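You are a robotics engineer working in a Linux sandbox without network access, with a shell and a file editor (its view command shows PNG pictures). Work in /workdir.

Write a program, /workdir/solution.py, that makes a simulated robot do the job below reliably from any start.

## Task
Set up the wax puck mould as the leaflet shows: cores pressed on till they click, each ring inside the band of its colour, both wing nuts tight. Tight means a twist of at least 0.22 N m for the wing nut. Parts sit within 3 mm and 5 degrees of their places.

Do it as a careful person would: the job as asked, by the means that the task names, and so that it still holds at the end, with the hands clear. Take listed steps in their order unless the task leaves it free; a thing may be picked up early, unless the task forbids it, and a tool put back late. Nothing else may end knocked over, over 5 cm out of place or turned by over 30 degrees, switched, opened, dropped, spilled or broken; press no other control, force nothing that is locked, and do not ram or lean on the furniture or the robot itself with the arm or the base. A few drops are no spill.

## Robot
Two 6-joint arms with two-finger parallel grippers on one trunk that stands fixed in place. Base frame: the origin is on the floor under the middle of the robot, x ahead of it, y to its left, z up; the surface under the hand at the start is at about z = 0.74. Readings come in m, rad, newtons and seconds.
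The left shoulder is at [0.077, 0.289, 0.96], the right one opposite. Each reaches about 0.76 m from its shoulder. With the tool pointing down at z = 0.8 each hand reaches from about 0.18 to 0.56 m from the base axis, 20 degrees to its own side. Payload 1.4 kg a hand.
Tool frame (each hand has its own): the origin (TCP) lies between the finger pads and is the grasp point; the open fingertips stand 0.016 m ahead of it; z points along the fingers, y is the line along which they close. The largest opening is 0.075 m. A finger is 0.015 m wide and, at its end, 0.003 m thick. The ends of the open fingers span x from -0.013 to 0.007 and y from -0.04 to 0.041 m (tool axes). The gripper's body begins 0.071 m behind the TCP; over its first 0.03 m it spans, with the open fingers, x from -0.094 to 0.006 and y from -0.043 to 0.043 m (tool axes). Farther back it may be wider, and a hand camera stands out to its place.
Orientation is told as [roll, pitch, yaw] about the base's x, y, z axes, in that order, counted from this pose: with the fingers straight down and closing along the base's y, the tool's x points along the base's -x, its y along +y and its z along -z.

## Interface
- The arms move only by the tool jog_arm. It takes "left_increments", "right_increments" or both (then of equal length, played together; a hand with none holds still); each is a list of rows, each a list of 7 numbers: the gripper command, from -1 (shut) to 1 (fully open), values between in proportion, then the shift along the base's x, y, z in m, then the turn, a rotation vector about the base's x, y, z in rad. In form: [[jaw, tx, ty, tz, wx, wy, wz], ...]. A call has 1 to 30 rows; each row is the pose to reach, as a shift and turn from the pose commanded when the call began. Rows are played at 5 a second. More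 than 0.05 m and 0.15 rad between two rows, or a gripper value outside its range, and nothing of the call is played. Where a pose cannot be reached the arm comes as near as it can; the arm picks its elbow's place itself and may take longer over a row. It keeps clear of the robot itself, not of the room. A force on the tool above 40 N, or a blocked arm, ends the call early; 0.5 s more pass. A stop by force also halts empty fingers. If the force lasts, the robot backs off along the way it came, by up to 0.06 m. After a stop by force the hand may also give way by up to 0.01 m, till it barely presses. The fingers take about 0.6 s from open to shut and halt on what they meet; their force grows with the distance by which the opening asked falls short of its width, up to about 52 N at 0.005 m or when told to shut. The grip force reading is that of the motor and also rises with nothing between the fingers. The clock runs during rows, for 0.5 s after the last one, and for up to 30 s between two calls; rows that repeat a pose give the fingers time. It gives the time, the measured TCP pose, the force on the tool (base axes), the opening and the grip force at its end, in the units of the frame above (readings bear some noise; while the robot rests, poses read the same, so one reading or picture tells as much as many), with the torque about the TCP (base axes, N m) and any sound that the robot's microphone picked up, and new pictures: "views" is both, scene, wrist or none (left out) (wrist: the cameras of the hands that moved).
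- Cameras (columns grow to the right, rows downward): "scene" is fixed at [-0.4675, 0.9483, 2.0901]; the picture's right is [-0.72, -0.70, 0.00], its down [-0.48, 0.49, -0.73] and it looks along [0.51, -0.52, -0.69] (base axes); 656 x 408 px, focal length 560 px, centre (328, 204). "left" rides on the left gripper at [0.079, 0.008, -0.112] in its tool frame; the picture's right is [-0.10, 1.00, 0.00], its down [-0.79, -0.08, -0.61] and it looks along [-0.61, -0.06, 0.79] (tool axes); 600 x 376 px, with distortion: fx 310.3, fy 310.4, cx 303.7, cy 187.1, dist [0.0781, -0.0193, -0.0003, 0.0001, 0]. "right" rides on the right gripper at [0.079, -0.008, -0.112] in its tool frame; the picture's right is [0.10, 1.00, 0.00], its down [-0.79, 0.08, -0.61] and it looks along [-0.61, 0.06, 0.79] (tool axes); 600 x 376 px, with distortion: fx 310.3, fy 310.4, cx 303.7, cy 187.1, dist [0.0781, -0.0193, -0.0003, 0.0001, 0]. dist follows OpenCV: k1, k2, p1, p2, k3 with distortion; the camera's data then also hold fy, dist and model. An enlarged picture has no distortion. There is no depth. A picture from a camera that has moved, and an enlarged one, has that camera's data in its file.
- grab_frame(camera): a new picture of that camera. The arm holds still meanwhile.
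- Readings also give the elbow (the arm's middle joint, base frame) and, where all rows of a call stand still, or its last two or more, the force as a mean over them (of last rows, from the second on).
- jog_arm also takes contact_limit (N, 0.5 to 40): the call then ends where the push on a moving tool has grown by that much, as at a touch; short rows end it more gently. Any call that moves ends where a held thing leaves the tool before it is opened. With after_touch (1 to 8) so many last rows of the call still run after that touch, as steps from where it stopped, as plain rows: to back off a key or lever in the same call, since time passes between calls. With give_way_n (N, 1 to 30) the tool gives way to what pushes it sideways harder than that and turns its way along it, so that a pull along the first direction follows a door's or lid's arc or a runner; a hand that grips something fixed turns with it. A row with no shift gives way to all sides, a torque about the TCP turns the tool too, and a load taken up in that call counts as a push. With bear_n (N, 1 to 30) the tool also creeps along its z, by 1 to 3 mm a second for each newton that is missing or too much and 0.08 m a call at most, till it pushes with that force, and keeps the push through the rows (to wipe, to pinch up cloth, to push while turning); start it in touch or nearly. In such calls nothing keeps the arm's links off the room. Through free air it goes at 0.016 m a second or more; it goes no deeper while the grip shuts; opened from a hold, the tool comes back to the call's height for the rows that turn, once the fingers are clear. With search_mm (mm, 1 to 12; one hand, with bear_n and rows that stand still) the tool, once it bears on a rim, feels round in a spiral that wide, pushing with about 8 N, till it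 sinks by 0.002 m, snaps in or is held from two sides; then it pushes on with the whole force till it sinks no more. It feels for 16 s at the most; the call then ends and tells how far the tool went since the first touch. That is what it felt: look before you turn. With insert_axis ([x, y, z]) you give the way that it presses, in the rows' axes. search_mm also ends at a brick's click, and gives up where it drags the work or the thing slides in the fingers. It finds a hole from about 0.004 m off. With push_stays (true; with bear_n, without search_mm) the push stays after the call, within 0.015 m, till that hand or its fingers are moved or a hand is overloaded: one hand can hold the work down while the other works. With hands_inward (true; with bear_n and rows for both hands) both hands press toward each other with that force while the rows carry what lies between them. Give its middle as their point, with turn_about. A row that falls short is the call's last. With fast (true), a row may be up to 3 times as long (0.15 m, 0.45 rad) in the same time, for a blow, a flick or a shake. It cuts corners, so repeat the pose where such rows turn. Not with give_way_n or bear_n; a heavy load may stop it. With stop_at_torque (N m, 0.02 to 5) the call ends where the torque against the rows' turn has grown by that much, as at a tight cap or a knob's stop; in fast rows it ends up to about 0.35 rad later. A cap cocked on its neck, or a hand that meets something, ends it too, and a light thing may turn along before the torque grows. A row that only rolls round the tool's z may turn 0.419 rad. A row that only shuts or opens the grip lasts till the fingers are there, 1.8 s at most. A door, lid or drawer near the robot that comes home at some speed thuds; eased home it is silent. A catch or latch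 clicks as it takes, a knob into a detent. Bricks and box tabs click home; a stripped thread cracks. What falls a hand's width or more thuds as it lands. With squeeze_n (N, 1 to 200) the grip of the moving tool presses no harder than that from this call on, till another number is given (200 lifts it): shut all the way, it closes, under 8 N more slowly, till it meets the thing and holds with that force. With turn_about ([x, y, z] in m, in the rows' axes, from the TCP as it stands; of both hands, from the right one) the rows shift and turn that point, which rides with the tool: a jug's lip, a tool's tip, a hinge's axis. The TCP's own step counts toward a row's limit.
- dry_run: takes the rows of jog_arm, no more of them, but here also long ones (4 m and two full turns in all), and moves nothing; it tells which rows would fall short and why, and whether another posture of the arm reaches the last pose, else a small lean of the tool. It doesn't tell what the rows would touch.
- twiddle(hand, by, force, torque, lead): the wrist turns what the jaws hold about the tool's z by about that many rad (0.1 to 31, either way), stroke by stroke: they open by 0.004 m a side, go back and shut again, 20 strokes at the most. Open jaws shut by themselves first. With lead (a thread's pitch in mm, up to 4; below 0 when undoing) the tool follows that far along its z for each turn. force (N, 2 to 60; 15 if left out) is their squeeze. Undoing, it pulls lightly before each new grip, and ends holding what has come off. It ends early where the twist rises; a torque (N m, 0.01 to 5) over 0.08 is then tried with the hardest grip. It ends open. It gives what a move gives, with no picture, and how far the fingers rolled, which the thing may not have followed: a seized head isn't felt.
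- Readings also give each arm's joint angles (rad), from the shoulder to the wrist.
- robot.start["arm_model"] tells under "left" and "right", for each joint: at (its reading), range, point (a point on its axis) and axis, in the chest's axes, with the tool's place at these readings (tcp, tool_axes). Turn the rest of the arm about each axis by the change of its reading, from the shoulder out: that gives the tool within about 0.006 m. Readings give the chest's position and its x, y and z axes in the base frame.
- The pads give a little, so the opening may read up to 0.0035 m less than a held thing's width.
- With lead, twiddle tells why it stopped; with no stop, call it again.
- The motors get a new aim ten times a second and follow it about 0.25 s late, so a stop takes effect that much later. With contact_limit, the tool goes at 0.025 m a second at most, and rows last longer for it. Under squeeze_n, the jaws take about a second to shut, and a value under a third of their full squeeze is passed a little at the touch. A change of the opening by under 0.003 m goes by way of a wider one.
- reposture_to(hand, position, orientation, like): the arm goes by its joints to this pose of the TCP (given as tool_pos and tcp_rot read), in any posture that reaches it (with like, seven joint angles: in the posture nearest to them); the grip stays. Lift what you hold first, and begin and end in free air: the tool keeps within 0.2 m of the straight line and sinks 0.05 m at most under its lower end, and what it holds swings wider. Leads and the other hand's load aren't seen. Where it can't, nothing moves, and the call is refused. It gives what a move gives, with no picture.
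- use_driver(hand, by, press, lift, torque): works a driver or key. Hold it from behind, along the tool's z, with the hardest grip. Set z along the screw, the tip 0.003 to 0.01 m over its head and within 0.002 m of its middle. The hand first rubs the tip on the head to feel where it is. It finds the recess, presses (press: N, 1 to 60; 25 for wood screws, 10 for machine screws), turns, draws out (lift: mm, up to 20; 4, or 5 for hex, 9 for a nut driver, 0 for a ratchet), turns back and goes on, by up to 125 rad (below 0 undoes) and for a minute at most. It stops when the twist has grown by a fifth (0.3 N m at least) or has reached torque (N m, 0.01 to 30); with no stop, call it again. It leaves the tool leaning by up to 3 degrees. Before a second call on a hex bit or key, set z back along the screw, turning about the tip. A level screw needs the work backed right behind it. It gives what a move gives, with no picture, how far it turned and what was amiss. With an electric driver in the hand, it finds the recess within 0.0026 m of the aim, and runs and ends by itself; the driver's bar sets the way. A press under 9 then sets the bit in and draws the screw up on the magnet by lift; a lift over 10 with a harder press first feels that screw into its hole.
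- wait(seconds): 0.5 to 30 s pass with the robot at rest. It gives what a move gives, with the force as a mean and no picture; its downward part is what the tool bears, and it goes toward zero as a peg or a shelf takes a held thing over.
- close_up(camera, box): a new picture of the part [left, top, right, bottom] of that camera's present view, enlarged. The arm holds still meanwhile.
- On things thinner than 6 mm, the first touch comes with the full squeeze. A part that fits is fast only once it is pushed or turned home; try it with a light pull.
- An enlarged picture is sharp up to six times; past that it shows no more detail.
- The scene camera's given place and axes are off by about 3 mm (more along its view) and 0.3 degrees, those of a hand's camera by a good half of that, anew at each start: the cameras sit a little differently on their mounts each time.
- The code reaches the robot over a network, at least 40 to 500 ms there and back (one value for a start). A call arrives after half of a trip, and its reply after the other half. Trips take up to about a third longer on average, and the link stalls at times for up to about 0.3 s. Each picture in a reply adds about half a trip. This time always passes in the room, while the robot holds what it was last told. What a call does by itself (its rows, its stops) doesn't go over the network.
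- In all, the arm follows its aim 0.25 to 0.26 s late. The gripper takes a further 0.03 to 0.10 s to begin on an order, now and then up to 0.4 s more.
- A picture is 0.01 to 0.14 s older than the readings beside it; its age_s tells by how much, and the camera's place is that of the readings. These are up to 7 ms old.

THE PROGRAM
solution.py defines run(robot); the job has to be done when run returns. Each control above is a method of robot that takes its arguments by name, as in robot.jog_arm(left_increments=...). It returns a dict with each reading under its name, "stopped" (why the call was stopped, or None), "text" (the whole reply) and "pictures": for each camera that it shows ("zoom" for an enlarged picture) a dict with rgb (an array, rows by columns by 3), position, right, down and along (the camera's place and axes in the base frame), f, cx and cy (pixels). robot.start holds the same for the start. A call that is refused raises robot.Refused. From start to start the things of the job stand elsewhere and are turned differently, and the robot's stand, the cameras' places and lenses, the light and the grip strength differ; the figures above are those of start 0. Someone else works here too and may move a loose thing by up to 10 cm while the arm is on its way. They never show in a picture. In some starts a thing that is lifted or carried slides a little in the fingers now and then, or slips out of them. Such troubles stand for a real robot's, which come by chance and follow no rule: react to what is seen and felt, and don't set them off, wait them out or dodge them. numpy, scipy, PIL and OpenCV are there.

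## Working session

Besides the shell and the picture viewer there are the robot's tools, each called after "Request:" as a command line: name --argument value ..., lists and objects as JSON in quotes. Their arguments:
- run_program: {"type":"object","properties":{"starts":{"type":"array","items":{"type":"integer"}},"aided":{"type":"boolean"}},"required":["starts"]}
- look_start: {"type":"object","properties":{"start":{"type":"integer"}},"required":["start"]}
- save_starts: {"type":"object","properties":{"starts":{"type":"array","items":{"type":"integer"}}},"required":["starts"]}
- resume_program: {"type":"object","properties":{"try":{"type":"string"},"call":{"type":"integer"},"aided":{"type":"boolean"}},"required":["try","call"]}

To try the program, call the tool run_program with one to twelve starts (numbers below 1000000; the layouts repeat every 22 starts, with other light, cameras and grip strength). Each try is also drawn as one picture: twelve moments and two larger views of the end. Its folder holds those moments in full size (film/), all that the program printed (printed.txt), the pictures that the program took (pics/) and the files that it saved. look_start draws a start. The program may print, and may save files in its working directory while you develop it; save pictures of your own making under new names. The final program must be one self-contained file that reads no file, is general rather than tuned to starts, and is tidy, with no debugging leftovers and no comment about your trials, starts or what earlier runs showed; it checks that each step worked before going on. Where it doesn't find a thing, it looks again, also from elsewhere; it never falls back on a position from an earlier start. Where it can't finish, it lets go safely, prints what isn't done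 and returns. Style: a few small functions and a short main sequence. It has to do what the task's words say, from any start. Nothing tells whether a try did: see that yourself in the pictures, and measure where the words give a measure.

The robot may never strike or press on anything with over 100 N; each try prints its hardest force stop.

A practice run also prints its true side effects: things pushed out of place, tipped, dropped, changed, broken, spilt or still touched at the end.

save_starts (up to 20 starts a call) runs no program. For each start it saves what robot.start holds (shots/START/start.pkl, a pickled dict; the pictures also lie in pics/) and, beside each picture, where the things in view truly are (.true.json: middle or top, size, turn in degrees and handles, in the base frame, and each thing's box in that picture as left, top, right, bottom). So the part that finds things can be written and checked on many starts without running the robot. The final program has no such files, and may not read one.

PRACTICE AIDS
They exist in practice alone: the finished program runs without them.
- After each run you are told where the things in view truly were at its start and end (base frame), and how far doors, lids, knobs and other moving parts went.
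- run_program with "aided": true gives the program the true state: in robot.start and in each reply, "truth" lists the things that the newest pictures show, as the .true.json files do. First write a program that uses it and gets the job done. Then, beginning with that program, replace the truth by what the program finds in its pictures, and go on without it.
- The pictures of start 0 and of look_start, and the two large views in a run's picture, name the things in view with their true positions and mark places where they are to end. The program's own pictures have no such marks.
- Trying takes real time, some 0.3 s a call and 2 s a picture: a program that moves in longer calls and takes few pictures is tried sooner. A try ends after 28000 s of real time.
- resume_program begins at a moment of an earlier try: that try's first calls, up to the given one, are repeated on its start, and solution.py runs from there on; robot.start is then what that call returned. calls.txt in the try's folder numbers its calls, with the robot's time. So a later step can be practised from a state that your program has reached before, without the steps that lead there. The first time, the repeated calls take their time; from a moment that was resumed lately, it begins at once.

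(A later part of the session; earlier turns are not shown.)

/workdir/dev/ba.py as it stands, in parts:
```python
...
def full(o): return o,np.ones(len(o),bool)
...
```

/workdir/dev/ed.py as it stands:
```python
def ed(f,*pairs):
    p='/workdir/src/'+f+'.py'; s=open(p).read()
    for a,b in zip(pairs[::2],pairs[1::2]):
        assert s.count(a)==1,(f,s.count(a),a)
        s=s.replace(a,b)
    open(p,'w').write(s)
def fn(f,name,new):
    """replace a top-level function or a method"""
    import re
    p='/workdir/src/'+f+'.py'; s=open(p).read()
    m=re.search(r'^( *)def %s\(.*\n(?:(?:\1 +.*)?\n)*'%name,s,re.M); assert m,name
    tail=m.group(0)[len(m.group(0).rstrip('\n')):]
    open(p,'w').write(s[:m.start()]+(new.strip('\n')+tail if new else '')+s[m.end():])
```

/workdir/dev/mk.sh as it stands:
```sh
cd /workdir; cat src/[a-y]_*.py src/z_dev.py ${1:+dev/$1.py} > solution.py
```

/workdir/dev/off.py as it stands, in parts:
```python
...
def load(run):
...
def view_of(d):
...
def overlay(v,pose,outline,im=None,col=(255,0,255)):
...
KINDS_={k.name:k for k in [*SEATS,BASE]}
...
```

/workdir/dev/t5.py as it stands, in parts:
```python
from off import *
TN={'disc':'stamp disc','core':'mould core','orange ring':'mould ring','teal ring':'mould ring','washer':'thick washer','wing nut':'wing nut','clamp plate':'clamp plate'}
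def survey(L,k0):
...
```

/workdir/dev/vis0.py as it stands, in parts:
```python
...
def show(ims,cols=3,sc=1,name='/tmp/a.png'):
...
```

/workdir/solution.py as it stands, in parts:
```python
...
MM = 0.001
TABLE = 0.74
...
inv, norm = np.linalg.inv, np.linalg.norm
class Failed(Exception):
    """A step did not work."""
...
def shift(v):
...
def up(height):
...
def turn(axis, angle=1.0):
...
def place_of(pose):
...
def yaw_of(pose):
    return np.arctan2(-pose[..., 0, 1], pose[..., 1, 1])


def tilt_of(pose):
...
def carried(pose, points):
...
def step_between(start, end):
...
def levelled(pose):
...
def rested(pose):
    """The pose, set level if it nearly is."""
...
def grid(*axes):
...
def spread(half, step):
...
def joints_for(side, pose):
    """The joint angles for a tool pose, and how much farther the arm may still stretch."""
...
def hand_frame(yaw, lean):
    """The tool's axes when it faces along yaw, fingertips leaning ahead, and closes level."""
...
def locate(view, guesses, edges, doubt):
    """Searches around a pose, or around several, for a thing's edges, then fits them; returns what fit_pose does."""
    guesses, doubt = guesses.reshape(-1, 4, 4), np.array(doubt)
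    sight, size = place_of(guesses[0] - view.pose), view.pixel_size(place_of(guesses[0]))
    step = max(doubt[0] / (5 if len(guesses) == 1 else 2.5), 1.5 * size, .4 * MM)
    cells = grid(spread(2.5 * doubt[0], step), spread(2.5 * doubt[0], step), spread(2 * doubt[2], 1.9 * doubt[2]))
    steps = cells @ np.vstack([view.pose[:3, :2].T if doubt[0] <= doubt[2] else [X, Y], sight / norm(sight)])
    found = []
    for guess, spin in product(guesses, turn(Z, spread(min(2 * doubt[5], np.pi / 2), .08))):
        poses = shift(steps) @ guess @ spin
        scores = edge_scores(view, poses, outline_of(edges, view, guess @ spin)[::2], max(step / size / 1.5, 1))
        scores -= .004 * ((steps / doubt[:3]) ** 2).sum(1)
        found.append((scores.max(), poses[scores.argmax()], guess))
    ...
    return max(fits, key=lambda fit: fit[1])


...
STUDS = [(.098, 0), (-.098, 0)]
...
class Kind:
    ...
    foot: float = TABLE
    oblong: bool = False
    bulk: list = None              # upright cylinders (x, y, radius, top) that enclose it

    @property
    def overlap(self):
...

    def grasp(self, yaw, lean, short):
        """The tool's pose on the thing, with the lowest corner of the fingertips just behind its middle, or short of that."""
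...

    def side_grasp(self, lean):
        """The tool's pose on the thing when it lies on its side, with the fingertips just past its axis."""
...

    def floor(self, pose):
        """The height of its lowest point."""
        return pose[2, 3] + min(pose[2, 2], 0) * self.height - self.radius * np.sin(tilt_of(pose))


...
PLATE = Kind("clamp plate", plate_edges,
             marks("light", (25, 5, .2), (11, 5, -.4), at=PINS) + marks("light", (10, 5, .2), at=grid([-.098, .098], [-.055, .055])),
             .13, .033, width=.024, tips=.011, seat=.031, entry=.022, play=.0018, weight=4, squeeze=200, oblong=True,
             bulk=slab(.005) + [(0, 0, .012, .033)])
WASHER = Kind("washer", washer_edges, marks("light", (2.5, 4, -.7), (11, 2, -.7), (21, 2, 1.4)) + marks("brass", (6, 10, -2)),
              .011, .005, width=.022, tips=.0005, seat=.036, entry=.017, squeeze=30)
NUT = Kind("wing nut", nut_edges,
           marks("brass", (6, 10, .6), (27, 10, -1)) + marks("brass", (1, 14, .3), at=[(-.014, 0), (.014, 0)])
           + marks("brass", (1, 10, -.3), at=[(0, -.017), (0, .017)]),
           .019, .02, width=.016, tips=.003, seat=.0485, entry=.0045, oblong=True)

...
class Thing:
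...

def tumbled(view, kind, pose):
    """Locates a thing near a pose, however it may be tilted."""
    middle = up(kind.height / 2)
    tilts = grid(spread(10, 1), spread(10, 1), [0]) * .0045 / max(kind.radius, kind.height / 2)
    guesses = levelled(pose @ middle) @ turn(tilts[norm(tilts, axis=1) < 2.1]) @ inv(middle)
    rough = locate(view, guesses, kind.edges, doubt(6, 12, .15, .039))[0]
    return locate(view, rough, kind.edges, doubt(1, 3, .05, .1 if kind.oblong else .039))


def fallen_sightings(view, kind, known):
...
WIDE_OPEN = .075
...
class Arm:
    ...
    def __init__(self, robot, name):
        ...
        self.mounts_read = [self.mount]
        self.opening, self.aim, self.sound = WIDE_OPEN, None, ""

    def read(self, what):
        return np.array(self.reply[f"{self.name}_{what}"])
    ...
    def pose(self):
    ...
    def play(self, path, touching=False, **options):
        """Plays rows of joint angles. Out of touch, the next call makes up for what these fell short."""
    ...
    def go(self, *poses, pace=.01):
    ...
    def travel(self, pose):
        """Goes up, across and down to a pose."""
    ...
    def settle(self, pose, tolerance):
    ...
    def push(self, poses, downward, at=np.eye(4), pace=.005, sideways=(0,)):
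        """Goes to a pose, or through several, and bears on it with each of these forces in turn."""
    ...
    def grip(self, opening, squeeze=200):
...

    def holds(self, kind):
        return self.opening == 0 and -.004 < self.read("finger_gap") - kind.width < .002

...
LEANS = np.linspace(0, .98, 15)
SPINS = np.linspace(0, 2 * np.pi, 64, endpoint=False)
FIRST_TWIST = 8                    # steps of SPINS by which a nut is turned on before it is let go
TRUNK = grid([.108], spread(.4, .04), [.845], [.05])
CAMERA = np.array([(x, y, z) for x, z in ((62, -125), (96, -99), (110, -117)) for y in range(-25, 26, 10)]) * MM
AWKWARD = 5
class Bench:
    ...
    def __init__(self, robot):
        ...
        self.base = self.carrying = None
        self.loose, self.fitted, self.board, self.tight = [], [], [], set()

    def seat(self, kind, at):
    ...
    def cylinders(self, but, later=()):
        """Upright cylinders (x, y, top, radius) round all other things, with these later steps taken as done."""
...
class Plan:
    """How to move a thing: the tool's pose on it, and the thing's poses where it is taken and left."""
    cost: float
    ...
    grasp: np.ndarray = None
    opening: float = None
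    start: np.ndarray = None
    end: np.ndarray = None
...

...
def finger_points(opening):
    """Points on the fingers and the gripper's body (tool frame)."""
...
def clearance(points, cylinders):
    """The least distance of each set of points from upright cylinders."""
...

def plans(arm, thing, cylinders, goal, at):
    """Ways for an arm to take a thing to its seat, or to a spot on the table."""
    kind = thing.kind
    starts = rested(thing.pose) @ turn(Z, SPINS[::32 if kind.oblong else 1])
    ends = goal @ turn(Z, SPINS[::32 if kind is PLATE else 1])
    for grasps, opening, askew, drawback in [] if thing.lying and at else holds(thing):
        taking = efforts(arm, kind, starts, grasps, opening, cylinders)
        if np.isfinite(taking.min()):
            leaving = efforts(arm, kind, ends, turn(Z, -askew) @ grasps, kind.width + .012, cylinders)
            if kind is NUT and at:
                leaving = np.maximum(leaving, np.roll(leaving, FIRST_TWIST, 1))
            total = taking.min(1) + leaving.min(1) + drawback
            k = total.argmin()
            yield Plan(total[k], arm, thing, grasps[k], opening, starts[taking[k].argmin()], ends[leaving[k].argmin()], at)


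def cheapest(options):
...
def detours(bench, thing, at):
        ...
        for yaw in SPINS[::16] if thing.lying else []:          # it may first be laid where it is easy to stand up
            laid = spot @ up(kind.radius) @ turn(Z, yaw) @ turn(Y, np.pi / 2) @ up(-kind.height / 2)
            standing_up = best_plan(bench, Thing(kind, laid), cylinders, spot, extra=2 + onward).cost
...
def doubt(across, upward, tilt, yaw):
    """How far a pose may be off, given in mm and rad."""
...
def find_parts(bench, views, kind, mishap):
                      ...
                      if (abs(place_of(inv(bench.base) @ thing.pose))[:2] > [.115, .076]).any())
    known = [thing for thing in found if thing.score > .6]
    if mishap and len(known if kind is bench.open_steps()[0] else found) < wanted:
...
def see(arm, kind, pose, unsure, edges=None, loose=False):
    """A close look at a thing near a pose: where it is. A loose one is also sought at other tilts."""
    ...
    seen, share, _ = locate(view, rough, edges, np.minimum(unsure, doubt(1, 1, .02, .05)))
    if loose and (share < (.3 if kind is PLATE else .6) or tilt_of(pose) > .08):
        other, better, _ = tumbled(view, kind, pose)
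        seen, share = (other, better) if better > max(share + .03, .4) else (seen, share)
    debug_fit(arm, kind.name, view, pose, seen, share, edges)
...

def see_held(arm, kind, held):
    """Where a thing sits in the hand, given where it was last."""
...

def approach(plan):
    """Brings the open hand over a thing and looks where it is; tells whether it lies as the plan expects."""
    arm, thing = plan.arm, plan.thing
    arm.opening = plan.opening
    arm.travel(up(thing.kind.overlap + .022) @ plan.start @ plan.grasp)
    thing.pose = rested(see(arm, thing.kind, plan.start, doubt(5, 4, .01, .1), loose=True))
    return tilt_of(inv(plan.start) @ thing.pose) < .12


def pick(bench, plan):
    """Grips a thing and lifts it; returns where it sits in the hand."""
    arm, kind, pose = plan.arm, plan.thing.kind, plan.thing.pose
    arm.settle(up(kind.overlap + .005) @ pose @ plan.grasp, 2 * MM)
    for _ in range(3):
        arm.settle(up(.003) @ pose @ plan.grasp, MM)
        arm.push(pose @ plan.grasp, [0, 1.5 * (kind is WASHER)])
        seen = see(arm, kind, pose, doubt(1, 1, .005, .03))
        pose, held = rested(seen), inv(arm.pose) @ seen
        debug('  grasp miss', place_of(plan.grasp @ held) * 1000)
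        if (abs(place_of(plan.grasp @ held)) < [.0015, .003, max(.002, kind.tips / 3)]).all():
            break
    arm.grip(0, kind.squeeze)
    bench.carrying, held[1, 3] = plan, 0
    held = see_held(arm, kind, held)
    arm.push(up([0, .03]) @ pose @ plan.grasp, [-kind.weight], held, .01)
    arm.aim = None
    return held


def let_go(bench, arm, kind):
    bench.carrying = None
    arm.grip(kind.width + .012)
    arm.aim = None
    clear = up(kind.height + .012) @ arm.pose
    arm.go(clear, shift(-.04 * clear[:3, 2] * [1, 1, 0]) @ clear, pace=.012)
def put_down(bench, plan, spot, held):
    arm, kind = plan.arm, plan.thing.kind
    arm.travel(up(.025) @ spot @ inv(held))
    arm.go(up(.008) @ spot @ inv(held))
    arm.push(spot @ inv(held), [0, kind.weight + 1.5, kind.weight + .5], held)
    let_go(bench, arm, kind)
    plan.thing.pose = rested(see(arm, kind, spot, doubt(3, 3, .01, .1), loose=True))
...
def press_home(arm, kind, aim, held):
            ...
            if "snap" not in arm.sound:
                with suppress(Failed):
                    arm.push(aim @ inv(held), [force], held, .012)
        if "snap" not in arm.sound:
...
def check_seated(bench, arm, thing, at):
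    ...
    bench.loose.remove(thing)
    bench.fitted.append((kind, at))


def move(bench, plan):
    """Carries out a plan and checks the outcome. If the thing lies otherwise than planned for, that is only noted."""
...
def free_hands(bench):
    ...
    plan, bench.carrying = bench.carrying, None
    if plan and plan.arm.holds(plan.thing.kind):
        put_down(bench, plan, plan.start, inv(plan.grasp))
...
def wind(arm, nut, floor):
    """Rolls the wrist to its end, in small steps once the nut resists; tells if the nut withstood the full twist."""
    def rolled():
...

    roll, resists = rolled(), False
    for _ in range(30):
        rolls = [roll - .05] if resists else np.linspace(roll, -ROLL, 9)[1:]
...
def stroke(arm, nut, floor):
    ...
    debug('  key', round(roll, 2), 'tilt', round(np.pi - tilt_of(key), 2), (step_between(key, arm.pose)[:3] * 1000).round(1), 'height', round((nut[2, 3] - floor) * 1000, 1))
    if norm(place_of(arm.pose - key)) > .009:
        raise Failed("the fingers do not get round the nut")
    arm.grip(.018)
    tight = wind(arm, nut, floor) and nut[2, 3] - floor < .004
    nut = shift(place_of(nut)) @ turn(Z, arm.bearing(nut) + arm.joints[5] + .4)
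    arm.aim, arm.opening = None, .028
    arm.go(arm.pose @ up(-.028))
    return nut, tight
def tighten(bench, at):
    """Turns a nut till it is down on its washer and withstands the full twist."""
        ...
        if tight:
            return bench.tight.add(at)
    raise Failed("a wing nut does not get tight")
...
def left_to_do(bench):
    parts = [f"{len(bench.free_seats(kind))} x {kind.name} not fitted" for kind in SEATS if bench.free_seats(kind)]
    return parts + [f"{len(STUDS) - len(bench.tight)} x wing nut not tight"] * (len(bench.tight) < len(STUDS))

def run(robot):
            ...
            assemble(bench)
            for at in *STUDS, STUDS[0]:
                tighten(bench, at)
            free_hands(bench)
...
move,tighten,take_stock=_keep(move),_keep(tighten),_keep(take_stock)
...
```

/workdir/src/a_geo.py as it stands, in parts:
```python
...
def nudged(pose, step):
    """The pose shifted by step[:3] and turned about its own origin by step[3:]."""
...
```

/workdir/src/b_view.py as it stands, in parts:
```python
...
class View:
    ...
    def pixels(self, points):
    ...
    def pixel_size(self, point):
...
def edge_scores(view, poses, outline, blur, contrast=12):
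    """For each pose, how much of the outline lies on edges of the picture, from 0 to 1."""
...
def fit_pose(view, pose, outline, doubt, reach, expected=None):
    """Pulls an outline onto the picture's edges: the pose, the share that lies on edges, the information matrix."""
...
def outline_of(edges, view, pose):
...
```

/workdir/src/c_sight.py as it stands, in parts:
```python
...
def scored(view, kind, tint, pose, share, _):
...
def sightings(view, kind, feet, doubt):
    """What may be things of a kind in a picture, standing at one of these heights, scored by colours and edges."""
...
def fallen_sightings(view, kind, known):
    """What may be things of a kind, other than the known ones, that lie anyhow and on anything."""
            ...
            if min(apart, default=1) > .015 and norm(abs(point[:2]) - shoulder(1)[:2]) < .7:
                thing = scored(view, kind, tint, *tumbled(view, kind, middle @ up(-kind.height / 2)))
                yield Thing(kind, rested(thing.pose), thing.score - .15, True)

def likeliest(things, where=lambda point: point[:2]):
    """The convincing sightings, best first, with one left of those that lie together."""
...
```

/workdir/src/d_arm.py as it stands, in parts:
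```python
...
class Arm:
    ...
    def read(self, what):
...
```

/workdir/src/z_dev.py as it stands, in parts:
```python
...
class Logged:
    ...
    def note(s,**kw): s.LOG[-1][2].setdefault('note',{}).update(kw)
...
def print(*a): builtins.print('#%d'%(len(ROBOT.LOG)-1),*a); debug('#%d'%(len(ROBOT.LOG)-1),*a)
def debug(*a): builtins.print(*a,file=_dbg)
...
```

```bash
cd /workdir/dev && cat > gm.py <<'E'
import re,glob,sys,numpy as np
np.set_printoptions(precision=1,suppress=True,linewidth=220)
D={}
for a in sys.argv[1:]:
 for r in sorted(glob.glob(f'/workdir/runs/{a}*/debug.txt')):
  for blk in re.split(r'^(?=MOVE|TIGHTEN)',open(r).read(),flags=re.M)[1:]:
    m=re.match(r'MOVE (.*) (left|right) (.*) cost (\S+) lean (\S+)',blk)
    g=list(re.finditer(r'grasp miss \[(.*?)\]\n(?:  #\d+ see [a-z ]+ \S+ \[(.*?)\])?',blk))
    if m and g and g[-1][2]:
        D.setdefault(m[1].split()[-1],[]).append((float(m[5]),len(g),*map(float,g[-1][1].split()),float(g[-1][2].split()[2]),'left the tool' in blk,r.split('/')[-2]))
for k,v in D.items():
    A=np.array([x[:-1] for x in v],float); z=A[:,4]+A[:,5]
    print(k,len(A),'tries',np.bincount(A[:,1].astype(int)),'x',np.percentile(A[:,2],[0,10,50,90,100]),'z',np.percentile(A[:,4],[0,10,50,90,100]),'z held',np.percentile(z,[0,10,50,90,100]))
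    for x,zz in zip(v,z):
        if x[-2] or zz<-3: print('    ',np.array(x[:-1],float),x[-1])
E
python3 gm.py 032 033
```

```text
disc 86 tries [ 0 66  4 16] x [-3.2 -1.2 -0.3  0.7  1.4] z [-5.  -2.4 -0.5  1.   1.8] z held [-3.9 -2.1  0.2  2.   3.6]
     [ 0.6  1.   1.4  0.9  1.2 -0.2  1. ] 032_start1
     [ 0.6  1.   0.2  1.4 -0.5  0.3  1. ] 032_start1
     [ 0.7  1.   0.9  1.3  0.1 -0.6  1. ] 032_start19
     [ 0.1  3.  -1.9 -0.7 -3.8  0.2  0. ] 032_start4
     [ 0.5  3.  -0.4  0.6 -3.7 -0.2  0. ] 032_start9
     [ 0.3  3.  -0.8  0.4 -3.4  0.1  0. ] 033_start22
     [ 0.3  3.  -1.1 -0.7 -5.   1.4  0. ] 033_start32
     [ 0.3  1.  -0.5 -0.4 -1.   0.2  1. ] 033_start36
     [ 0.5  1.   0.8  0.7 -0.3 -0.   1. ] 033_start37
     [ 0.   1.   1.4 -0.   0.6  1.   1. ] 033_start39
     [ 0.3  1.   0.1 -0.2 -1.6  0.1  1. ] 033_start40
     [ 0.6  2.  -0.3  0.1 -0.8  0.2  1. ] 033_start40
     [ 0.5  1.  -0.9 -1.5 -1.6  0.4  1. ] 033_start42
core 80 tries [ 0 64 14  2] x [-1.5 -1.1  0.   1.1  1.3] z [-4.5 -2.8 -1.   0.8  1.7] z held [-5.  -2.3 -0.3  1.7  4.4]
     [ 0.4  1.   0.8 -1.2 -1.4 -2.2  0. ] 032_start2
     [ 0.3  1.  -0.  -0.6 -1.9  1.7  1. ] 032_start3
     [ 0.7  1.   0.4  0.5 -2.8 -0.6  0. ] 032_start5
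     [ 0.5  1.  -1.  -0.4 -3.9 -1.1  0. ] 032_start9
     [ 0.7  2.  -0.  -0.7 -2.4 -0.9  0. ] 033_start27
     [ 0.4  2.  -1.3 -0.2 -4.5 -0.2  0. ] 033_start32
ring 67 tries [ 0 52  9  6] x [-3.1 -1.4  0.   0.6  1.3] z [-6.  -2.  -0.2  1.9  3.3] z held [-5.8 -2.2  0.4  2.9  4.9]
     [0.4 1.  0.3 0.  0.  0.4 1. ] 032_start1
     [ 0.1  2.   0.3  1.3 -1.4 -1.   1. ] 032_start2
     [ 0.8  1.   0.8  0.8 -1.2 -2.1  0. ] 032_start4
     [ 0.6  3.  -0.4 -0.6 -4.   0.1  0. ] 033_start27
     [ 0.5  3.  -3.1  0.1 -6.   0.2  0. ] 033_start36
     [ 0.6  3.  -2.3  0.2 -5.3  0.3  0. ] 033_start37
washer 30 tries [ 0 16  5  9] x [-0.8 -0.3  1.   3.1  4.1] z [-1.4 -1.1  0.6  1.2  1.6] z held [-1.2 -0.3  0.8  1.4  1.8]
     [0.3 1.  1.1 0.5 0.9 0.1 1. ] 032_start2
     [ 0.4  2.   1.1  0.3 -1.4  2.8  1. ] 033_start37
plate 15 tries [ 0 12  3] x [-0.9 -0.6  0.3  0.9  1.4] z [-2.4 -2.  -0.4  1.3  2.6] z held [-2.8 -2.1 -0.1  1.9  4.3]
nut 30 tries [ 0 20  5  5] x [-1.5 -1.2 -0.3  1.2  1.4] z [-4.7 -1.8 -0.3  1.2  1.8] z held [-6.3 -1.8  0.2  2.   3.2]
     [ 0.8  3.   1.2 -0.3 -4.7  0.5  0. ] 033_start33
     [ 0.7  3.  -0.7  1.6 -3.3 -3.   1. ] 033_start36
```

```bash
cd /workdir/dev && cp -r ../src /tmp/src_033 && cat > /tmp/e1.py <<'E'
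import sys; sys.path.insert(0,'/workdir/dev')
from ed import *
ed('a_geo','return np.arctan2(-pose[..., 0, 1], pose[..., 1, 1])','return np.arctan2(pose[..., 1, 0], pose[..., 0, 0])')
fn('c_parts','side_grasp','''
    def side_grasp(self, yaw, lean):
        """The tool's pose on the thing when it lies on its side, with the fingertips' lowest corner past its axis."""
        corner = np.outer(np.sign(lean) * min(self.width / 2 - MM, .007), X) + max(.62 * self.height, .016) * Z
        from_corner = np.outer(.0075 * np.sign(lean) * np.clip(3 * np.cos(lean), -1, 1), X) - .016 * Z
        return turn(Z, yaw) @ shift(corner) @ hand_frame(0, lean) @ shift(from_corner)
''')
ed('c_parts','- self.radius * np.sin(tilt_of(pose))','- self.width / 2 * np.sin(tilt_of(pose))',
 '''    oblong: bool = False
''','''    oblong: bool = False
    topple: float = 2.1            # how far it may end tilted after a fall
    sure: float = .6               # the score of a sighting beyond doubt
''',
 '''weight=4, squeeze=200, oblong=True,
             bulk=''','''weight=4, squeeze=200, oblong=True,
             topple=.45, sure=.3, bulk=''',
 'entry=.017, squeeze=30)','entry=.017, squeeze=30, topple=.5, sure=.45)',
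 'tips=.003, seat=.0485, entry=.0045, oblong=True)','tips=.002, seat=.0485, entry=.0045, oblong=True, topple=2.4, sure=.5)')
fn('c_sight','tumbled','''
def tumbled(view, kind, pose):
    """Locates a thing near a pose, however it may be tilted."""
    middle, step = up(kind.height / 2), .0045 / max(kind.radius, kind.height / 2)
    tilts = grid(spread(kind.topple, step), spread(kind.topple, step), [0])
    spins = turn(tilts[norm(tilts, axis=1) < kind.topple])[:, None] @ turn(Z, spread(2 * kind.oblong, 1) * step)
    rough = locate(view, levelled(pose @ middle) @ spins @ inv(middle), kind.edges, doubt(6, 12, .15, .15))[0]
    return locate(view, rough, kind.edges, doubt(1, 3, .05, .1 if kind.oblong else .039))
''')
ed('b_view','''    step = max(doubt[0] / (5 if len(guesses) == 1 else 2.5), 1.5 * size, .4 * MM)
''','''    single = len(guesses) == 1
    step = max(doubt[0] / (5 if single else 2.5), 1.5 * size, .4 * MM)
''','spread(min(2 * doubt[5], np.pi / 2), .08)','spread(min(2 * doubt[5], np.pi / 2) * single, .08)')

ed('d_arm','''        self.opening, self.aim, self.sound = WIDE_OPEN, None, ""
''','''        self.opening, self.aim, self.sound = WIDE_OPEN, None, ""
        self.tried = []            # where it has set out to grip since the last step was done
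''','''    def holds(self, kind):
        return self.opening == 0 and -.004 < self.read("finger_gap") - kind.width < .002''',
'''    def holds(self, width):
        return self.opening == 0 and -.004 < self.read("finger_gap") - width < .002''')

ed('e_plan','TRUNK = grid([.108], spread(.4, .04), [.845], [.05])','TRUNK = grid([.117], spread(.4, .04), [.855], [.05])',
'''        self.loose, self.fitted, self.board, self.tight = [], [], [], set()
''','''        self.loose, self.fitted, self.board = [], [], []
        self.slack = [*STUDS, STUDS[0]]             # the first nut is tried again once the second is tight
''',
'''    opening: float = None
''','''    width: float = None
    opening: float = None
''')
fn('e_plan','efforts','''
def hindrance(arm, tools, middle, cylinders):
    """What speaks against these tool poses for taking a thing: it would be hidden, or the like has been tried."""
    eyes = place_of(tools @ arm.mount)[:, None]
    hidden = clearance(middle + np.linspace(.1, 1, 16)[:, None] * (eyes - middle), cylinders) < .004
    likeness = [np.exp(-((tools - other) ** 2).sum(1) @ [3, 3, 3, 2000]) for other in arm.tried]
    return (AWKWARD + 1) * hidden + 2 * sum(likeness)


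def efforts(arm, kind, poses, grasps, opening, cylinders, taking=False):
    """How awkward each grasp (rows) is on a thing in each of these poses (columns); infinite out of reach."""
    tools, floor = poses @ grasps[:, None], kind.floor(poses[0])
    joints, slack = joints_for(arm.side, tools)
    likely = (slack > -.04) & (abs(joints[..., 5]) < 2.2) & (tools[..., 2, 2] < -.5) & (abs(tools[..., 2, 1]) < .5)
    cost, tools = np.full(likely.shape, np.inf), tools[likely]
    if likely.any():
        leeway = np.minimum(arm.leeway(tools), arm.leeway(up(.03) @ tools))
        apart = norm(cylinders[:, :2] - poses[0, :2, 3], axis=1)
        beside = [*cylinders[(apart > .005) & (apart < .17) & (cylinders[:, 2] > floor + .006)], *TRUNK]
        fingers, camera = carried(tools, finger_points(opening)), carried(tools, CAMERA)
        room = np.min([clearance(fingers, beside), clearance(camera, [*cylinders, *TRUNK]),
                       camera[..., 2].min(1) - TABLE, fingers[:, -40:, 2].min(1) - TABLE], 0)
        cost[likely] = (np.where(leeway > .003, 2 * np.exp(-leeway / .012), np.inf) + abs(joints[likely, 4:]) @ [.4, .15]
                        + 8 * np.exp(-np.maximum(room, -.008) / .004) + 5 * abs(tools[:, 2, 1])
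                        + 2 * np.maximum(floor - fingers[..., 2].min(1), 0) / MM)
        if taking:
            cost[likely] += hindrance(arm, tools, Thing(kind, poses[0]).middle, beside)
    return cost
''')
fn('e_plan','holds','''
def holds(thing, seating):
    """Sets of grasps on a thing: the tool's poses on it, its width, the opening, how far each is askew, its drawback."""
    kind, tilt = thing.kind, tilt_of(thing.pose)
    if tilt > .5 and not seating:
        yaws, width = (np.pi / 2 + spread(.31, .15), .037) if kind is NUT else ([0], kind.width)
        leans = np.outer([1, -1], np.r_[LEANS[9:], 1.25, 1.57, 1.9, 2.2]).ravel()
        yaw, lean, rise = grid(yaws, leans, [0] if kind is NUT else [-.012, -.006, 0, .008]).T
        yield up(rise) @ kind.side_grasp(yaw, lean), width, width + .01, 0 * lean, 100 * abs(rise)
    square = SPINS[:32] if kind is PLATE else [0], kind.width + .014
    for yaws, opening in [square] * int(tilt < 1.2) + [([-1, -.7, -.35, .35, .7, 1], .05)] * int(kind is NUT and tilt < .2):
        ways = grid(yaws, LEANS, [0, .009] if kind.height > .03 else [0], [0, 1])
        yaw, lean, rise, short = ways[(ways[:, 3] == 0) | (ways[:, 1] > .7) & (kind is not PLATE)].T
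        askew = yaw * (kind is NUT)                 # a nut that is gripped askew turns square in the jaws
        drawback = lean + 2 * lean ** 4 + 100 * rise + 3 * short + 1.5 * np.sqrt(abs(askew))
        yield up(rise) @ kind.grasp(yaw, lean, .2 * kind.width * short), kind.width, opening, askew, drawback
''')
fn('e_plan','plans','''
def plans(arm, thing, cylinders, goal, at):
    """Ways for an arm to take a thing to its seat, or to a spot on the table."""
    kind = thing.kind
    starts = rested(thing.pose) @ turn(Z, SPINS[::32 if kind.oblong else 1])
    ends = goal @ turn(Z, SPINS[::32 if kind is PLATE or kind.oblong and tilt_of(goal) > 1 else 1])
    for grasps, width, opening, askew, drawback in holds(thing, at):
        taking = efforts(arm, kind, starts, grasps, opening, cylinders, taking=True)
        if np.isfinite(taking.min()):
            leaving = efforts(arm, kind, ends, turn(Z, -askew) @ grasps, width + .012, cylinders)
            if kind is NUT and at:
                leaving = np.maximum(leaving, np.roll(leaving, FIRST_TWIST, 1))
            total = taking.min(1) + leaving.min(1) + drawback
            k = total.argmin()
            yield Plan(total[k], arm, thing, grasps[k], width, opening, starts[taking[k].argmin()], ends[leaving[k].argmin()], at)
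''')
ed('e_plan','spot @ up(kind.radius) @ turn(Z, yaw) @ turn(Y, np.pi / 2)','spot @ up(kind.width / 2) @ turn(Z, yaw) @ turn(X, np.pi / 2)')

ed('f_find','if thing.score > .6]','if thing.score > kind.sure]',
'''    if loose and (share < (.3 if kind is PLATE else .6) or tilt_of(pose) > .08):''','''    if loose and (share < kind.sure or tilt_of(pose) > .08):''',
'better > max(share + .03, .4)','better > max(share + .03, kind.sure + .05)')
fn('f_find','see_held','''
def see_held(plan, held):
    """Where a thing sits in the hand, given where it was last."""
    def edges(eye):
        outline = kind.edges(eye)
        x, y, z = carried(held, outline[:, :3]).T
        return outline[(abs(y) < plan.width / 2 - .0012) | (x > .009) | (z > .018) | (kind is PLATE)]

    arm, kind = plan.arm, plan.thing.kind
    return inv(arm.pose) @ see(arm, kind, arm.pose @ held, doubt(2.5, 2.5, .04, .3 if kind is NUT else .05), edges)
''')

fn('g_work','approach','''
def approach(plan):
    """Brings the open hand over a thing and looks where it is; tells whether it lies as the plan expects."""
    arm, thing = plan.arm, plan.thing
    arm.opening = plan.opening
    arm.tried.append(plan.start @ plan.grasp)
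    arm.travel(up(thing.kind.overlap + .022) @ plan.start @ plan.grasp)
    thing.pose = rested(see(arm, thing.kind, plan.start, doubt(5, 4, .01, .1), loose=True))
    return tilt_of(inv(plan.start) @ thing.pose) < .12 and norm(step_between(plan.start, thing.pose)[3:]) < .3
''')
fn('g_work','pick','''
def pick(bench, plan):
    """Grips a thing and lifts it; returns where it sits in the hand."""
    arm, kind, seen, sink = plan.arm, plan.thing.kind, plan.thing.pose, 0
    arm.settle(up(kind.overlap + .005) @ seen @ plan.grasp, 2 * MM)
    for _ in range(3):
        tool = rested(seen) @ plan.grasp
        arm.settle(up(.003) @ tool, MM)
        arm.push(up(-sink) @ tool, [0, 1.5 * (kind is WASHER or kind is NUT and plan.thing.lying)])
        with suppress(Failed):
            seen = see(arm, kind, rested(seen), doubt(1, 1, .005, .03))
        held, sink = inv(arm.pose) @ seen, np.clip(sink + (arm.pose - tool)[2, 3], 0, .005)
        debug('  grasp miss', place_of(plan.grasp @ held) * 1000)
        if (abs(place_of(plan.grasp @ held)) < [.0015, .003, max(.002, kind.tips / 3)]).all():
            break
    arm.grip(0, kind.squeeze)
    if not arm.holds(plan.width):
        raise Failed(f"the {kind.name} is not in the hand")
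    bench.carrying, held = plan, shift(-Thing(kind, held).middle * Y) @ held
    with suppress(Failed):
        held = see_held(plan, held)
    arm.push(up([0, .03]) @ tool, [-kind.weight], held, .01)
    arm.aim = None
    return held
''')
ed('g_work','''def let_go(bench, arm, kind):
    bench.carrying = None
    arm.grip(kind.width + .012)
    arm.aim = None
    clear = up(kind.height + .012) @ arm.pose''','''def let_go(bench, plan):
    arm, bench.carrying = plan.arm, None
    arm.grip(plan.width + .012)
    arm.aim = None
    clear = up(plan.thing.kind.height + .012) @ arm.pose''',
'''    let_go(bench, arm, kind)
    plan.thing.pose''','''    let_go(bench, plan)
    plan.thing.pose''',
'''    let_go(bench, arm, kind)
    thing.pose''','''    let_go(bench, plan)
    thing.pose''',
'''    arm.travel(up(.025) @ spot @ inv(held))
''','''    arm.travel(up(.025) @ spot @ inv(held))
    with suppress(Failed):
        held = see_held(plan, held)
''',
'            held = see_held(arm, kind, held)\n','            held = see_held(plan, held)\n',
'plan.arm.holds(plan.thing.kind)','plan.arm.holds(plan.width)',
'''    bench.fitted.append((kind, at))
''','''    bench.fitted.append((kind, at))
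    for arm in bench.arms:
        arm.tried = []
''')

ed('h_nuts','''    roll, resists = rolled(), False
''','''    roll, resists, twist = rolled(), False, 0
''','''        with suppress(Failed):
            arm.play(''','''        opening = 0 if twist > .2 else .018         # a grip on the hub keeps the fingers from riding up the wings
        with suppress(Failed):
            if arm.opening > opening:
                arm.grip(opening)
            arm.play(''',
'''    if norm(place_of(arm.pose - key)) > .009:
        raise Failed("the fingers do not get round the nut")
    arm.grip(.018)
    tight = wind(arm, nut, floor) and nut[2, 3] - floor < .004
''','''    tight = norm(place_of(arm.pose - key)) < .009 and wind(arm, nut, floor) and nut[2, 3] - floor < .004
''',
'''    arm.aim, arm.opening = None, .028
    arm.go(''','''    arm.aim = None
    if arm.opening == 0:
        arm.grip(.028)
    arm.opening = .028
    arm.go(''',
'return bench.tight.add(at)','return bench.slack.remove(at)')
ed('y_main','''[f"{len(STUDS) - len(bench.tight)} x wing nut not tight"] * (len(bench.tight) < len(STUDS))''','''[f"{len(set(bench.slack))} x wing nut not tight"] * bool(bench.slack)''',
'''            for at in *STUDS, STUDS[0]:
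                tighten(bench, at)''','''            while bench.slack:
                tighten(bench, bench.slack[0])''')
E
python3 /tmp/e1.py && sh mk.sh && python3 -c "
import ast;ast.parse(open('/workdir/solution.py').read())"; ls e*.py; tail -50 $(ls e[0-9]*.py | sort -V | tail -1)
```

```text
e1.py
e10.py
e11.py
e12.py
e13.py
e14.py
e15.py
e16.py
e17.py
e18.py
e19.py
e2.py
e3.py
e4.py
e5.py
e6.py
e7.py
e8.py
e9.py
ed.py
def go(robot):
    b=restore(robot,'027_start8',622)
    for at in *STUDS, STUDS[0]: tighten(b,at)
    free_hands(b)
```

```bash
cd /workdir/dev && cat > t8.py <<'E'
from t5 import *
from multiprocessing import Pool
cv2.setNumThreads(1)
def one(a):
    run,k0,name=a; kind=KINDS_[name]; out=[]; ims=[]
    L=load(run); st,ks=survey(L,k0); V=[view_of(L[k][2]) for k in ks]
    out.append(str((run,ks[0],{(tuple(t['centre']),t['tilt']) for k in ks for t in L[k][2].get('truth') or [] if t['name']==TN[kind.name]})))
    known=[Thing(KINDS_[n],st['base']@shift([*at,KINDS_[n].seat])) for n,at in st['fitted'] if n==kind.name]
    t0=time.time(); up_=likeliest([t for v in V for t in sightings(v,kind,{kind.foot,TABLE},doubt(2,5,.01,.07)) if (abs(place_of(inv(st['base']) @ t.pose))[:2] > [.115, .076]).any()]); out.append(str([(round(t.score,2),t.middle) for t in up_])+' %d s'%(time.time()-t0))
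    known+=[t for t in up_ if t.score>kind.sure]
    for k,v in zip(ks,V):
        t0=time.time(); F=list(fallen_sightings(v,kind,known))
        if F: out.append('  %d %.1fs %d '%(k,time.time()-t0,len(F))+str([('%.2f'%t.score,(t.middle*1000).round().tolist(),round(np.degrees(tilt_of(t.pose)))) for t in F if t.score>.2]))
        for t in F:
            if t.score>.28:
                c=np.clip(v.pixels(t.middle).astype(int),60,v.size-60); im=overlay(v,t.pose,outline_of(kind.edges,v,t.pose))[c[1]-60:c[1]+60,c[0]-60:c[0]+60].astype(np.uint8); cv2.putText(im,'%.2f'%t.score,(2,12),0,.4,(0,255,0)); ims.append(im)
    return '\n'.join(out),ims
J={'w':[('033_start32',390,'washer'),('033_start37',475,'washer')],'n':[('033_start36',541,'wing nut'),('033_start36',578,'wing nut')],'c':[('032_start3',244,'core'),('032_start19',92,'disc'),('033_start22',197,'core'),('033_start42',310,'orange ring')]}
ims=[]
for o,i in Pool(2).imap(one,[j for c in sys.argv[1] for j in J[c]]): print(o); ims+=i
show(ims[:40],10,1.5)
E
OMP_NUM_THREADS=1 python3 t8.py wn
```

```text
('033_start32', 393, {((0.595, -0.076, 0.742), 0), ((0.341, -0.308, 0.742), 0)})
[(np.float64(0.6), array([ 0.34, -0.31,  0.74])), (np.float64(0.58), array([ 0.59, -0.08,  0.74]))] 3 s
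  393 0.6s 7 [('0.31', [699.0, -17.0, 788.0], 43)]
  396 1.2s 14 []
  397 0.4s 4 []
  399 1.3s 16 []
  400 0.9s 10 []
  402 1.4s 16 []
  403 0.7s 8 []
  406 0.6s 7 [('0.22', [707.0, -295.0, 786.0], 44), ('0.30', [734.0, -291.0, 760.0], 44)]
  407 0.5s 6 [('0.36', [709.0, 23.0, 783.0], 44), ('0.34', [707.0, 41.0, 785.0], 44)]
  409 0.4s 4 []
  410 1.2s 14 []
  412 0.6s 7 []
  413 1.4s 16 []
  415 0.4s 4 []
  416 1.7s 16 []
('033_start37', 479, {((0.462, -0.424, 0.742), 0), ((0.366, -0.128, 0.742), 0)})
[(np.float64(0.6), array([ 0.46, -0.43,  0.74])), (np.float64(0.52), array([ 0.36, -0.14,  0.74]))] 2 s
  479 1.0s 11 []
  482 1.4s 16 []
  483 0.4s 4 []
  485 1.4s 16 []
  486 1.0s 12 []
  488 0.8s 10 []
  489 0.5s 6 []
  492 0.2s 2 []
  493 1.0s 12 [('0.21', [736.0, 91.0, 795.0], 49)]
  496 1.4s 16 [('0.22', [590.0, 66.0, 777.0], 42)]
  498 0.2s 2 []
  499 1.2s 14 []
  501 0.1s 1 []
('033_start36', 545, set())
[(np.float64(0.6), array([ 0.41, -0.27,  0.75]))] 0 s
  545 34.7s 2 [('0.52', [513.0, 160.0, 810.0], 54), ('0.37', [520.0, 150.0, 795.0], 55)]
  548 32.0s 2 [('0.47', [514.0, 158.0, 806.0], 54), ('0.29', [532.0, 142.0, 778.0], 46)]
('033_start36', 582, set())
[(np.float64(0.56), array([ 0.42, -0.27,  0.75]))] 1 s
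  583 39.8s 2 [('0.27', [553.0, 253.0, 745.0], 79)]
  586 33.9s 2 [('0.31', [552.0, 252.0, 745.0], 77)]
  589 30.7s 2 [('0.23', [541.0, 252.0, 757.0], 86)]
```

View /tmp/a.png

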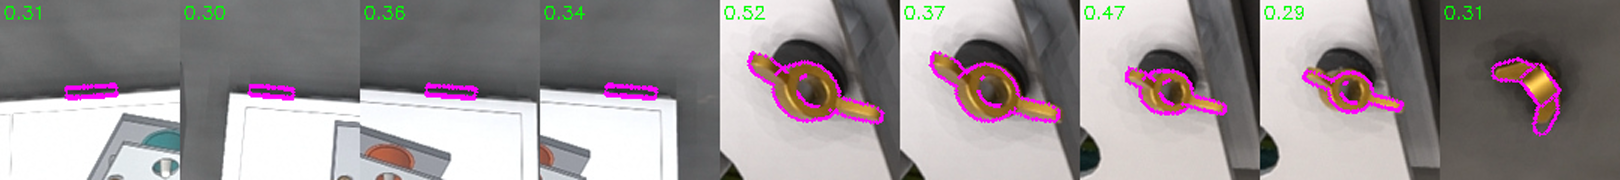

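```bash
cd /workdir/dev && python3 - <<'E'
from ed import *
ed('c_sight','''                thing = scored(view, kind, tint, *tumbled(view, kind, middle @ up(-kind.height / 2)))
''','''                thing = scored(view, kind, tint + .15, *tumbled(view, kind, middle @ up(-kind.height / 2)))
''','''    return locate(view, rough, kind.edges, doubt(1, 3, .05, .1 if kind.oblong else .039))
''','''    for tilt in .15, .05:
        rough, share, information = locate(view, rough, kind.edges, doubt(1, 3, tilt, .1 if kind.oblong else .039))
    return rough, share * (tilt_of(rough) < kind.topple + .1), information
''')
E
cat > t9.py <<'E'
from off import *
ims=[]
for run,ks in ('033_start36',[660,767,571]),:
  L=load(run)
  for k in ks:
    v=view_of(L[k][2]); kind=KINDS_[v.note['kind']]; t0=time.time(); P,s,_=tumbled(v,kind,v.note['guess'])
    print(k,round(s,2),Thing(kind,P).middle*1000,np.degrees(tilt_of(P)),np.degrees(P[2,0]),time.time()-t0,[(t['centre'],t['tilt']) for t in L[k][2].get('truth') or [] if 'nut' in t['name']])
    ims.append(overlay(v,P,outline_of(kind.edges,v,P)).astype(np.uint8))
show(ims,3,1)
E
OMP_NUM_THREADS=1 python3 t9.py; cp /tmp/a.png /tmp/b.png; OMP_NUM_THREADS=1 python3 t8.py c
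```

```text
660 0.56 [553.17 259.13 736.84] 94.56819648716075 54.51450820896345 20.08663821220398 []
767 0.61 [552.44 259.33 740.14] 89.54392960380889 -4.975382215706649 17.92716073989868 []
571 0.84 [509.81 155.5  810.24] 55.26600994145542 20.622432008547325 17.791525840759277 []
('032_start3', 271, {((0.415, -0.135, 0.783), 0), ((0.413, -0.055, 0.783), 0), ((0.497, -0.133, 0.783), 0), ((0.533, -0.04, 0.766), 108)})
[(np.float64(0.28), array([0.83, 0.43, 0.76]))] 2 s
  271 13.1s 8 [('0.23', [735.0, 276.0, 752.0], 39)]
  272 1.7s 1 []
  274 13.2s 8 [('0.25', [495.0, 294.0, 769.0], 23), ('0.22', [546.0, 176.0, 776.0], 50), ('0.21', [542.0, 290.0, 763.0], 43)]
  275 10.4s 6 []
  277 14.0s 8 []
  278 13.3s 8 [('0.22', [463.0, 418.0, 757.0], 24), ('0.20', [378.0, 323.0, 766.0], 46), ('0.26', [334.0, 332.0, 782.0], 80), ('0.29', [538.0, 320.0, 762.0], 52), ('0.25', [335.0, 332.0, 782.0], 75)]
  280 12.3s 8 [('0.21', [342.0, 212.0, 763.0], 118), ('0.24', [368.0, 206.0, 754.0], 117)]
  281 12.2s 8 []
  284 9.4s 6 [('0.21', [610.0, -351.0, 791.0], 95)]
  285 8.6s 5 [('0.66', [529.0, -36.0, 763.0], 108), ('0.27', [503.0, -113.0, 775.0], 36), ('0.22', [623.0, -274.0, 761.0], 55)]
  287 12.6s 7 [('0.22', [605.0, -351.0, 791.0], 95)]
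  288 8.5s 6 [('0.22', [631.0, -140.0, 761.0], 48), ('0.75', [531.0, -33.0, 760.0], 107), ('0.25', [648.0, -124.0, 750.0], 43), ('0.36', [629.0, -205.0, 755.0], 45)]
  290 1.4s 1 []
  291 9.4s 6 [('0.27', [477.0, -143.0, 798.0], 62)]
  294 12.6s 8 [('0.21', [380.0, -67.0, 739.0], 109)]
('032_start19', 96, {((0.458, -0.146, 0.753), 158), ((0.5, 0.037, 0.762), 0), ((0.508, -0.136, 0.758), 0), ((0.5, 0.103, 0.762), 0)})
[(np.float64(0.81), array([0.49, 0.04, 0.75])), (np.float64(0.8), array([0.48, 0.11, 0.75])), (np.float64(0.46), array([ 0.45, -0.14,  0.75]))] 1 s
  102 3.5s 1 [('0.37', [439.0, -136.0, 748.0], 22)]
  113 3.3s 1 [('0.63', [448.0, -137.0, 744.0], 21)]
  116 3.5s 1 [('0.66', [450.0, -136.0, 744.0], 30)]
('033_start22', 201, {((0.517, -0.017, 0.784), 0), ((0.634, -0.104, 0.76), 0), ((0.446, -0.414, 0.76), 0), ((0.408, -0.289, 0.76), 0)})
[(np.float64(0.89), array([ 0.64, -0.11,  0.76])), (np.float64(0.67), array([ 0.41, -0.29,  0.76])), (np.float64(0.63), array([ 0.45, -0.41,  0.76]))] 2 s
  201 10.0s 6 [('0.70', [650.0, -111.0, 751.0], 74), ('0.29', [648.0, 59.0, 770.0], 47), ('0.34', [539.0, -40.0, 752.0], 94)]
  202 6.8s 4 []
  204 13.9s 8 [('0.32', [626.0, 48.0, 770.0], 110), ('0.29', [544.0, -40.0, 750.0], 16)]
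  205 14.1s 8 [('0.23', [623.0, 371.0, 760.0], 119), ('0.24', [596.0, 349.0, 773.0], 40)]
  207 13.0s 8 [('0.26', [490.0, -190.0, 761.0], 55)]
  208 12.5s 8 [('0.28', [488.0, 350.0, 755.0], 32)]
  210 7.8s 5 []
  211 6.4s 4 []
  214 10.7s 7 [('0.28', [571.0, -366.0, 789.0], 42)]
  215 6.5s 4 [('0.22', [637.0, 31.0, 786.0], 119), ('0.52', [532.0, -4.0, 763.0], 6)]
  217 11.6s 7 [('0.28', [569.0, -297.0, 781.0], 45), ('0.28', [566.0, -296.0, 785.0], 43)]
  218 10.5s 7 [('0.69', [532.0, -6.0, 766.0], 5), ('0.21', [488.0, -152.0, 768.0], 29)]
  220 3.1s 2 []
  221 12.6s 8 []
  224 5.8s 4 []
('033_start42', 313, {((0.546, 0.294, 0.755), 0), ((0.464, -0.068, 0.769), 0), ((0.647, 0.259, 0.755), 0), ((0.211, -0.055, 0.755), 0)})
[(np.float64(0.42), array([ 0.21, -0.06,  0.76]))] 0 s
  316 13.8s 4 []
  319 10.1s 3 []
  330 3.6s 1 []
  333 7.0s 2 []
  336 7.1s 2 [('0.34', [207.0, -63.0, 755.0], 0)]
```

View /tmp/b.png

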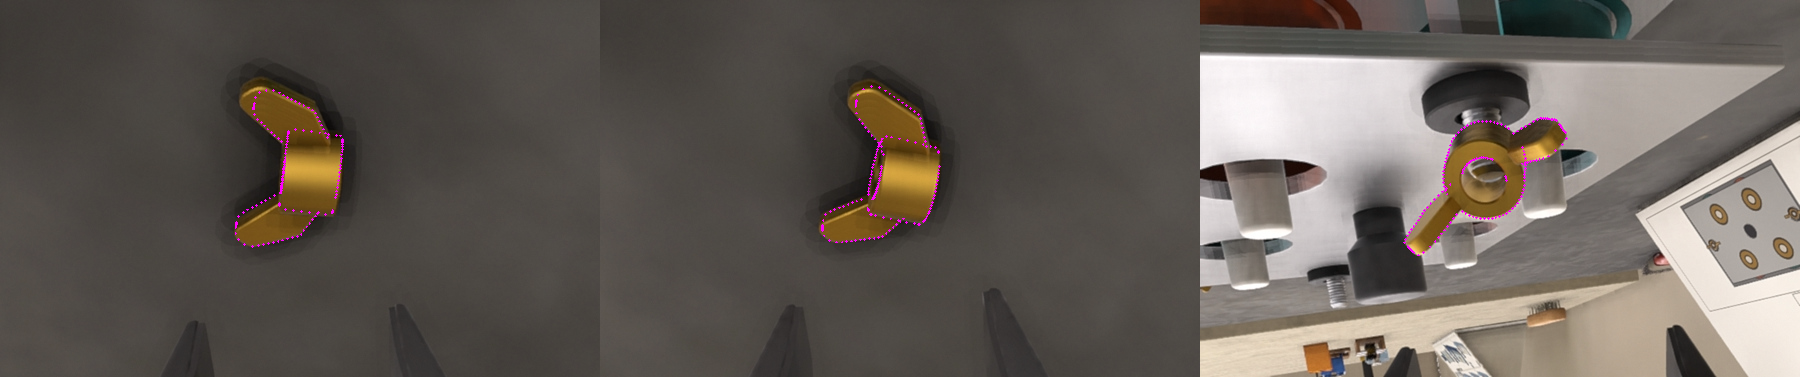

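View /tmp/a.png

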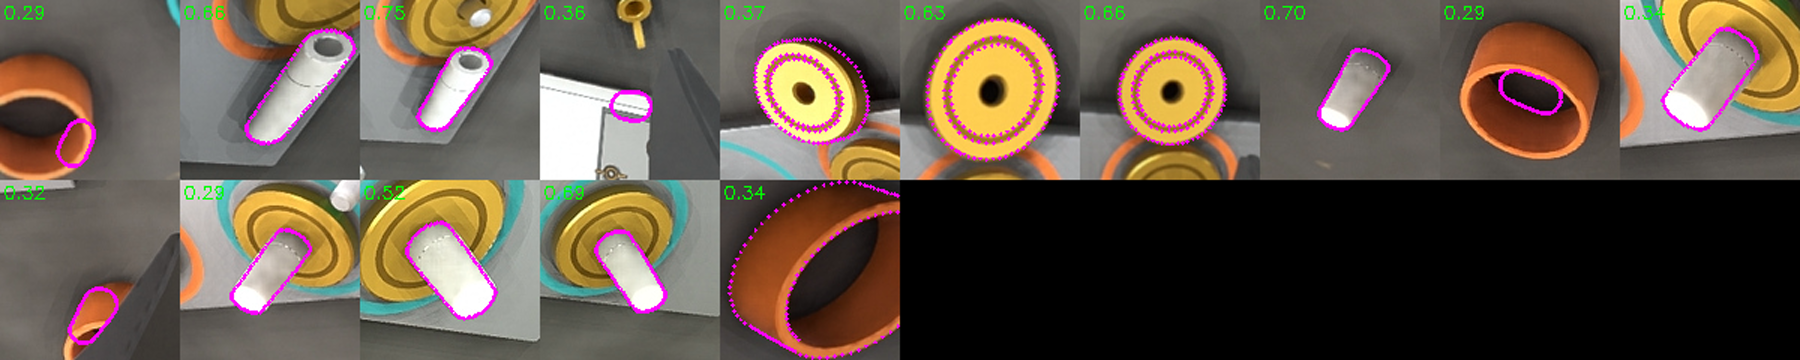

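```bash
cd /workdir/dev && cat > t10.py <<'E'
from off import *
ims=[]; rng=np.random.default_rng(0)
L=load('033_start36')
for k in 660,767:
    v=view_of(L[k][2]); kind=NUT; P,s,_=tumbled(v,kind,v.note['guess']); R=[]
    M=P@up(.01); M=shift(place_of(M))@turn(Z,np.arctan2(M[1,2],M[0,2])+np.pi/2)@turn(X,np.pi/2)
    for i in range(150):
        G=nudged(M,rng.normal(0,1,6)*[.002,.002,.008,.2,.2,.1])@up(-.01)
        for r in .003,.001: G,s,_=fit_pose(v,G,outline_of(kind.edges,v,G),doubt(5,10,.2,.2),r)
        R.append((s,G))
    R.sort(key=lambda r:-r[0])
    for s,P in R[:60:6]: print(k,round(s,2),Thing(kind,P).middle*1000,np.degrees(tilt_of(P)).round(),np.degrees(P[2,0]).round(),edge_scores(v,P,outline_of(kind.edges,v,P),1).round(2),edge_scores(v,P,outline_of(kind.edges,v,P),8).round(2))
    P=R[0][1]; print(v.pixel_size(place_of(P)))
    ims.append(overlay(v,P,outline_of(kind.edges,v,P))[60:260,190:390].astype(np.uint8)); ims.append(v.rgb[60:260,190:390].astype(np.uint8))
show(ims,4,2.2)
E
OMP_NUM_THREADS=1 python3 t10.py
```

```text
660 0.69 [549.02 255.1  746.16] 92.0 -6.0 0.6 0.72
660 0.61 [554.42 260.23 736.22] 92.0 -6.0 0.53 0.7
660 0.58 [554.79 260.33 735.73] 90.0 -5.0 0.56 0.71
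660 0.58 [554.84 260.4  735.57] 90.0 -5.0 0.55 0.71
660 0.57 [554.8  260.35 735.69] 90.0 -5.0 0.56 0.71
660 0.56 [554.75 260.22 735.89] 90.0 -5.0 0.56 0.71
660 0.55 [551.16 256.91 743.22] 91.0 -9.0 0.53 0.7
660 0.53 [552.8  258.27 742.83] 95.0 -1.0 0.47 0.63
660 0.52 [548.7  255.82 743.26] 95.0 5.0 0.45 0.63
660 0.51 [551.27 257.42 741.34] 97.0 -5.0 0.5 0.67
0.0001968425434436222
767 0.69 [548.09 254.31 748.59] 92.0 -6.0 0.55 0.71
767 0.6 [551.44 258.13 742.36] 91.0 -6.0 0.56 0.72
767 0.57 [550.99 256.67 742.89] 97.0 -2.0 0.47 0.65
767 0.56 [553.04 259.87 739.81] 90.0 -6.0 0.57 0.7
767 0.55 [552.91 259.67 740.17] 91.0 -6.0 0.56 0.7
767 0.54 [552.51 260.73 739.27] 99.0 -10.0 0.47 0.63
767 0.53 [554.82 263.34 734.01] 95.0 -5.0 0.52 0.68
767 0.52 [551.06 259.24 740.58] 98.0 -4.0 0.49 0.72
767 0.5 [553.01 259.76 740.26] 90.0 -30.0 0.34 0.48
767 0.49 [544.08 250.17 755.28] 96.0 -18.0 0.41 0.58
0.00019645267257104517
```

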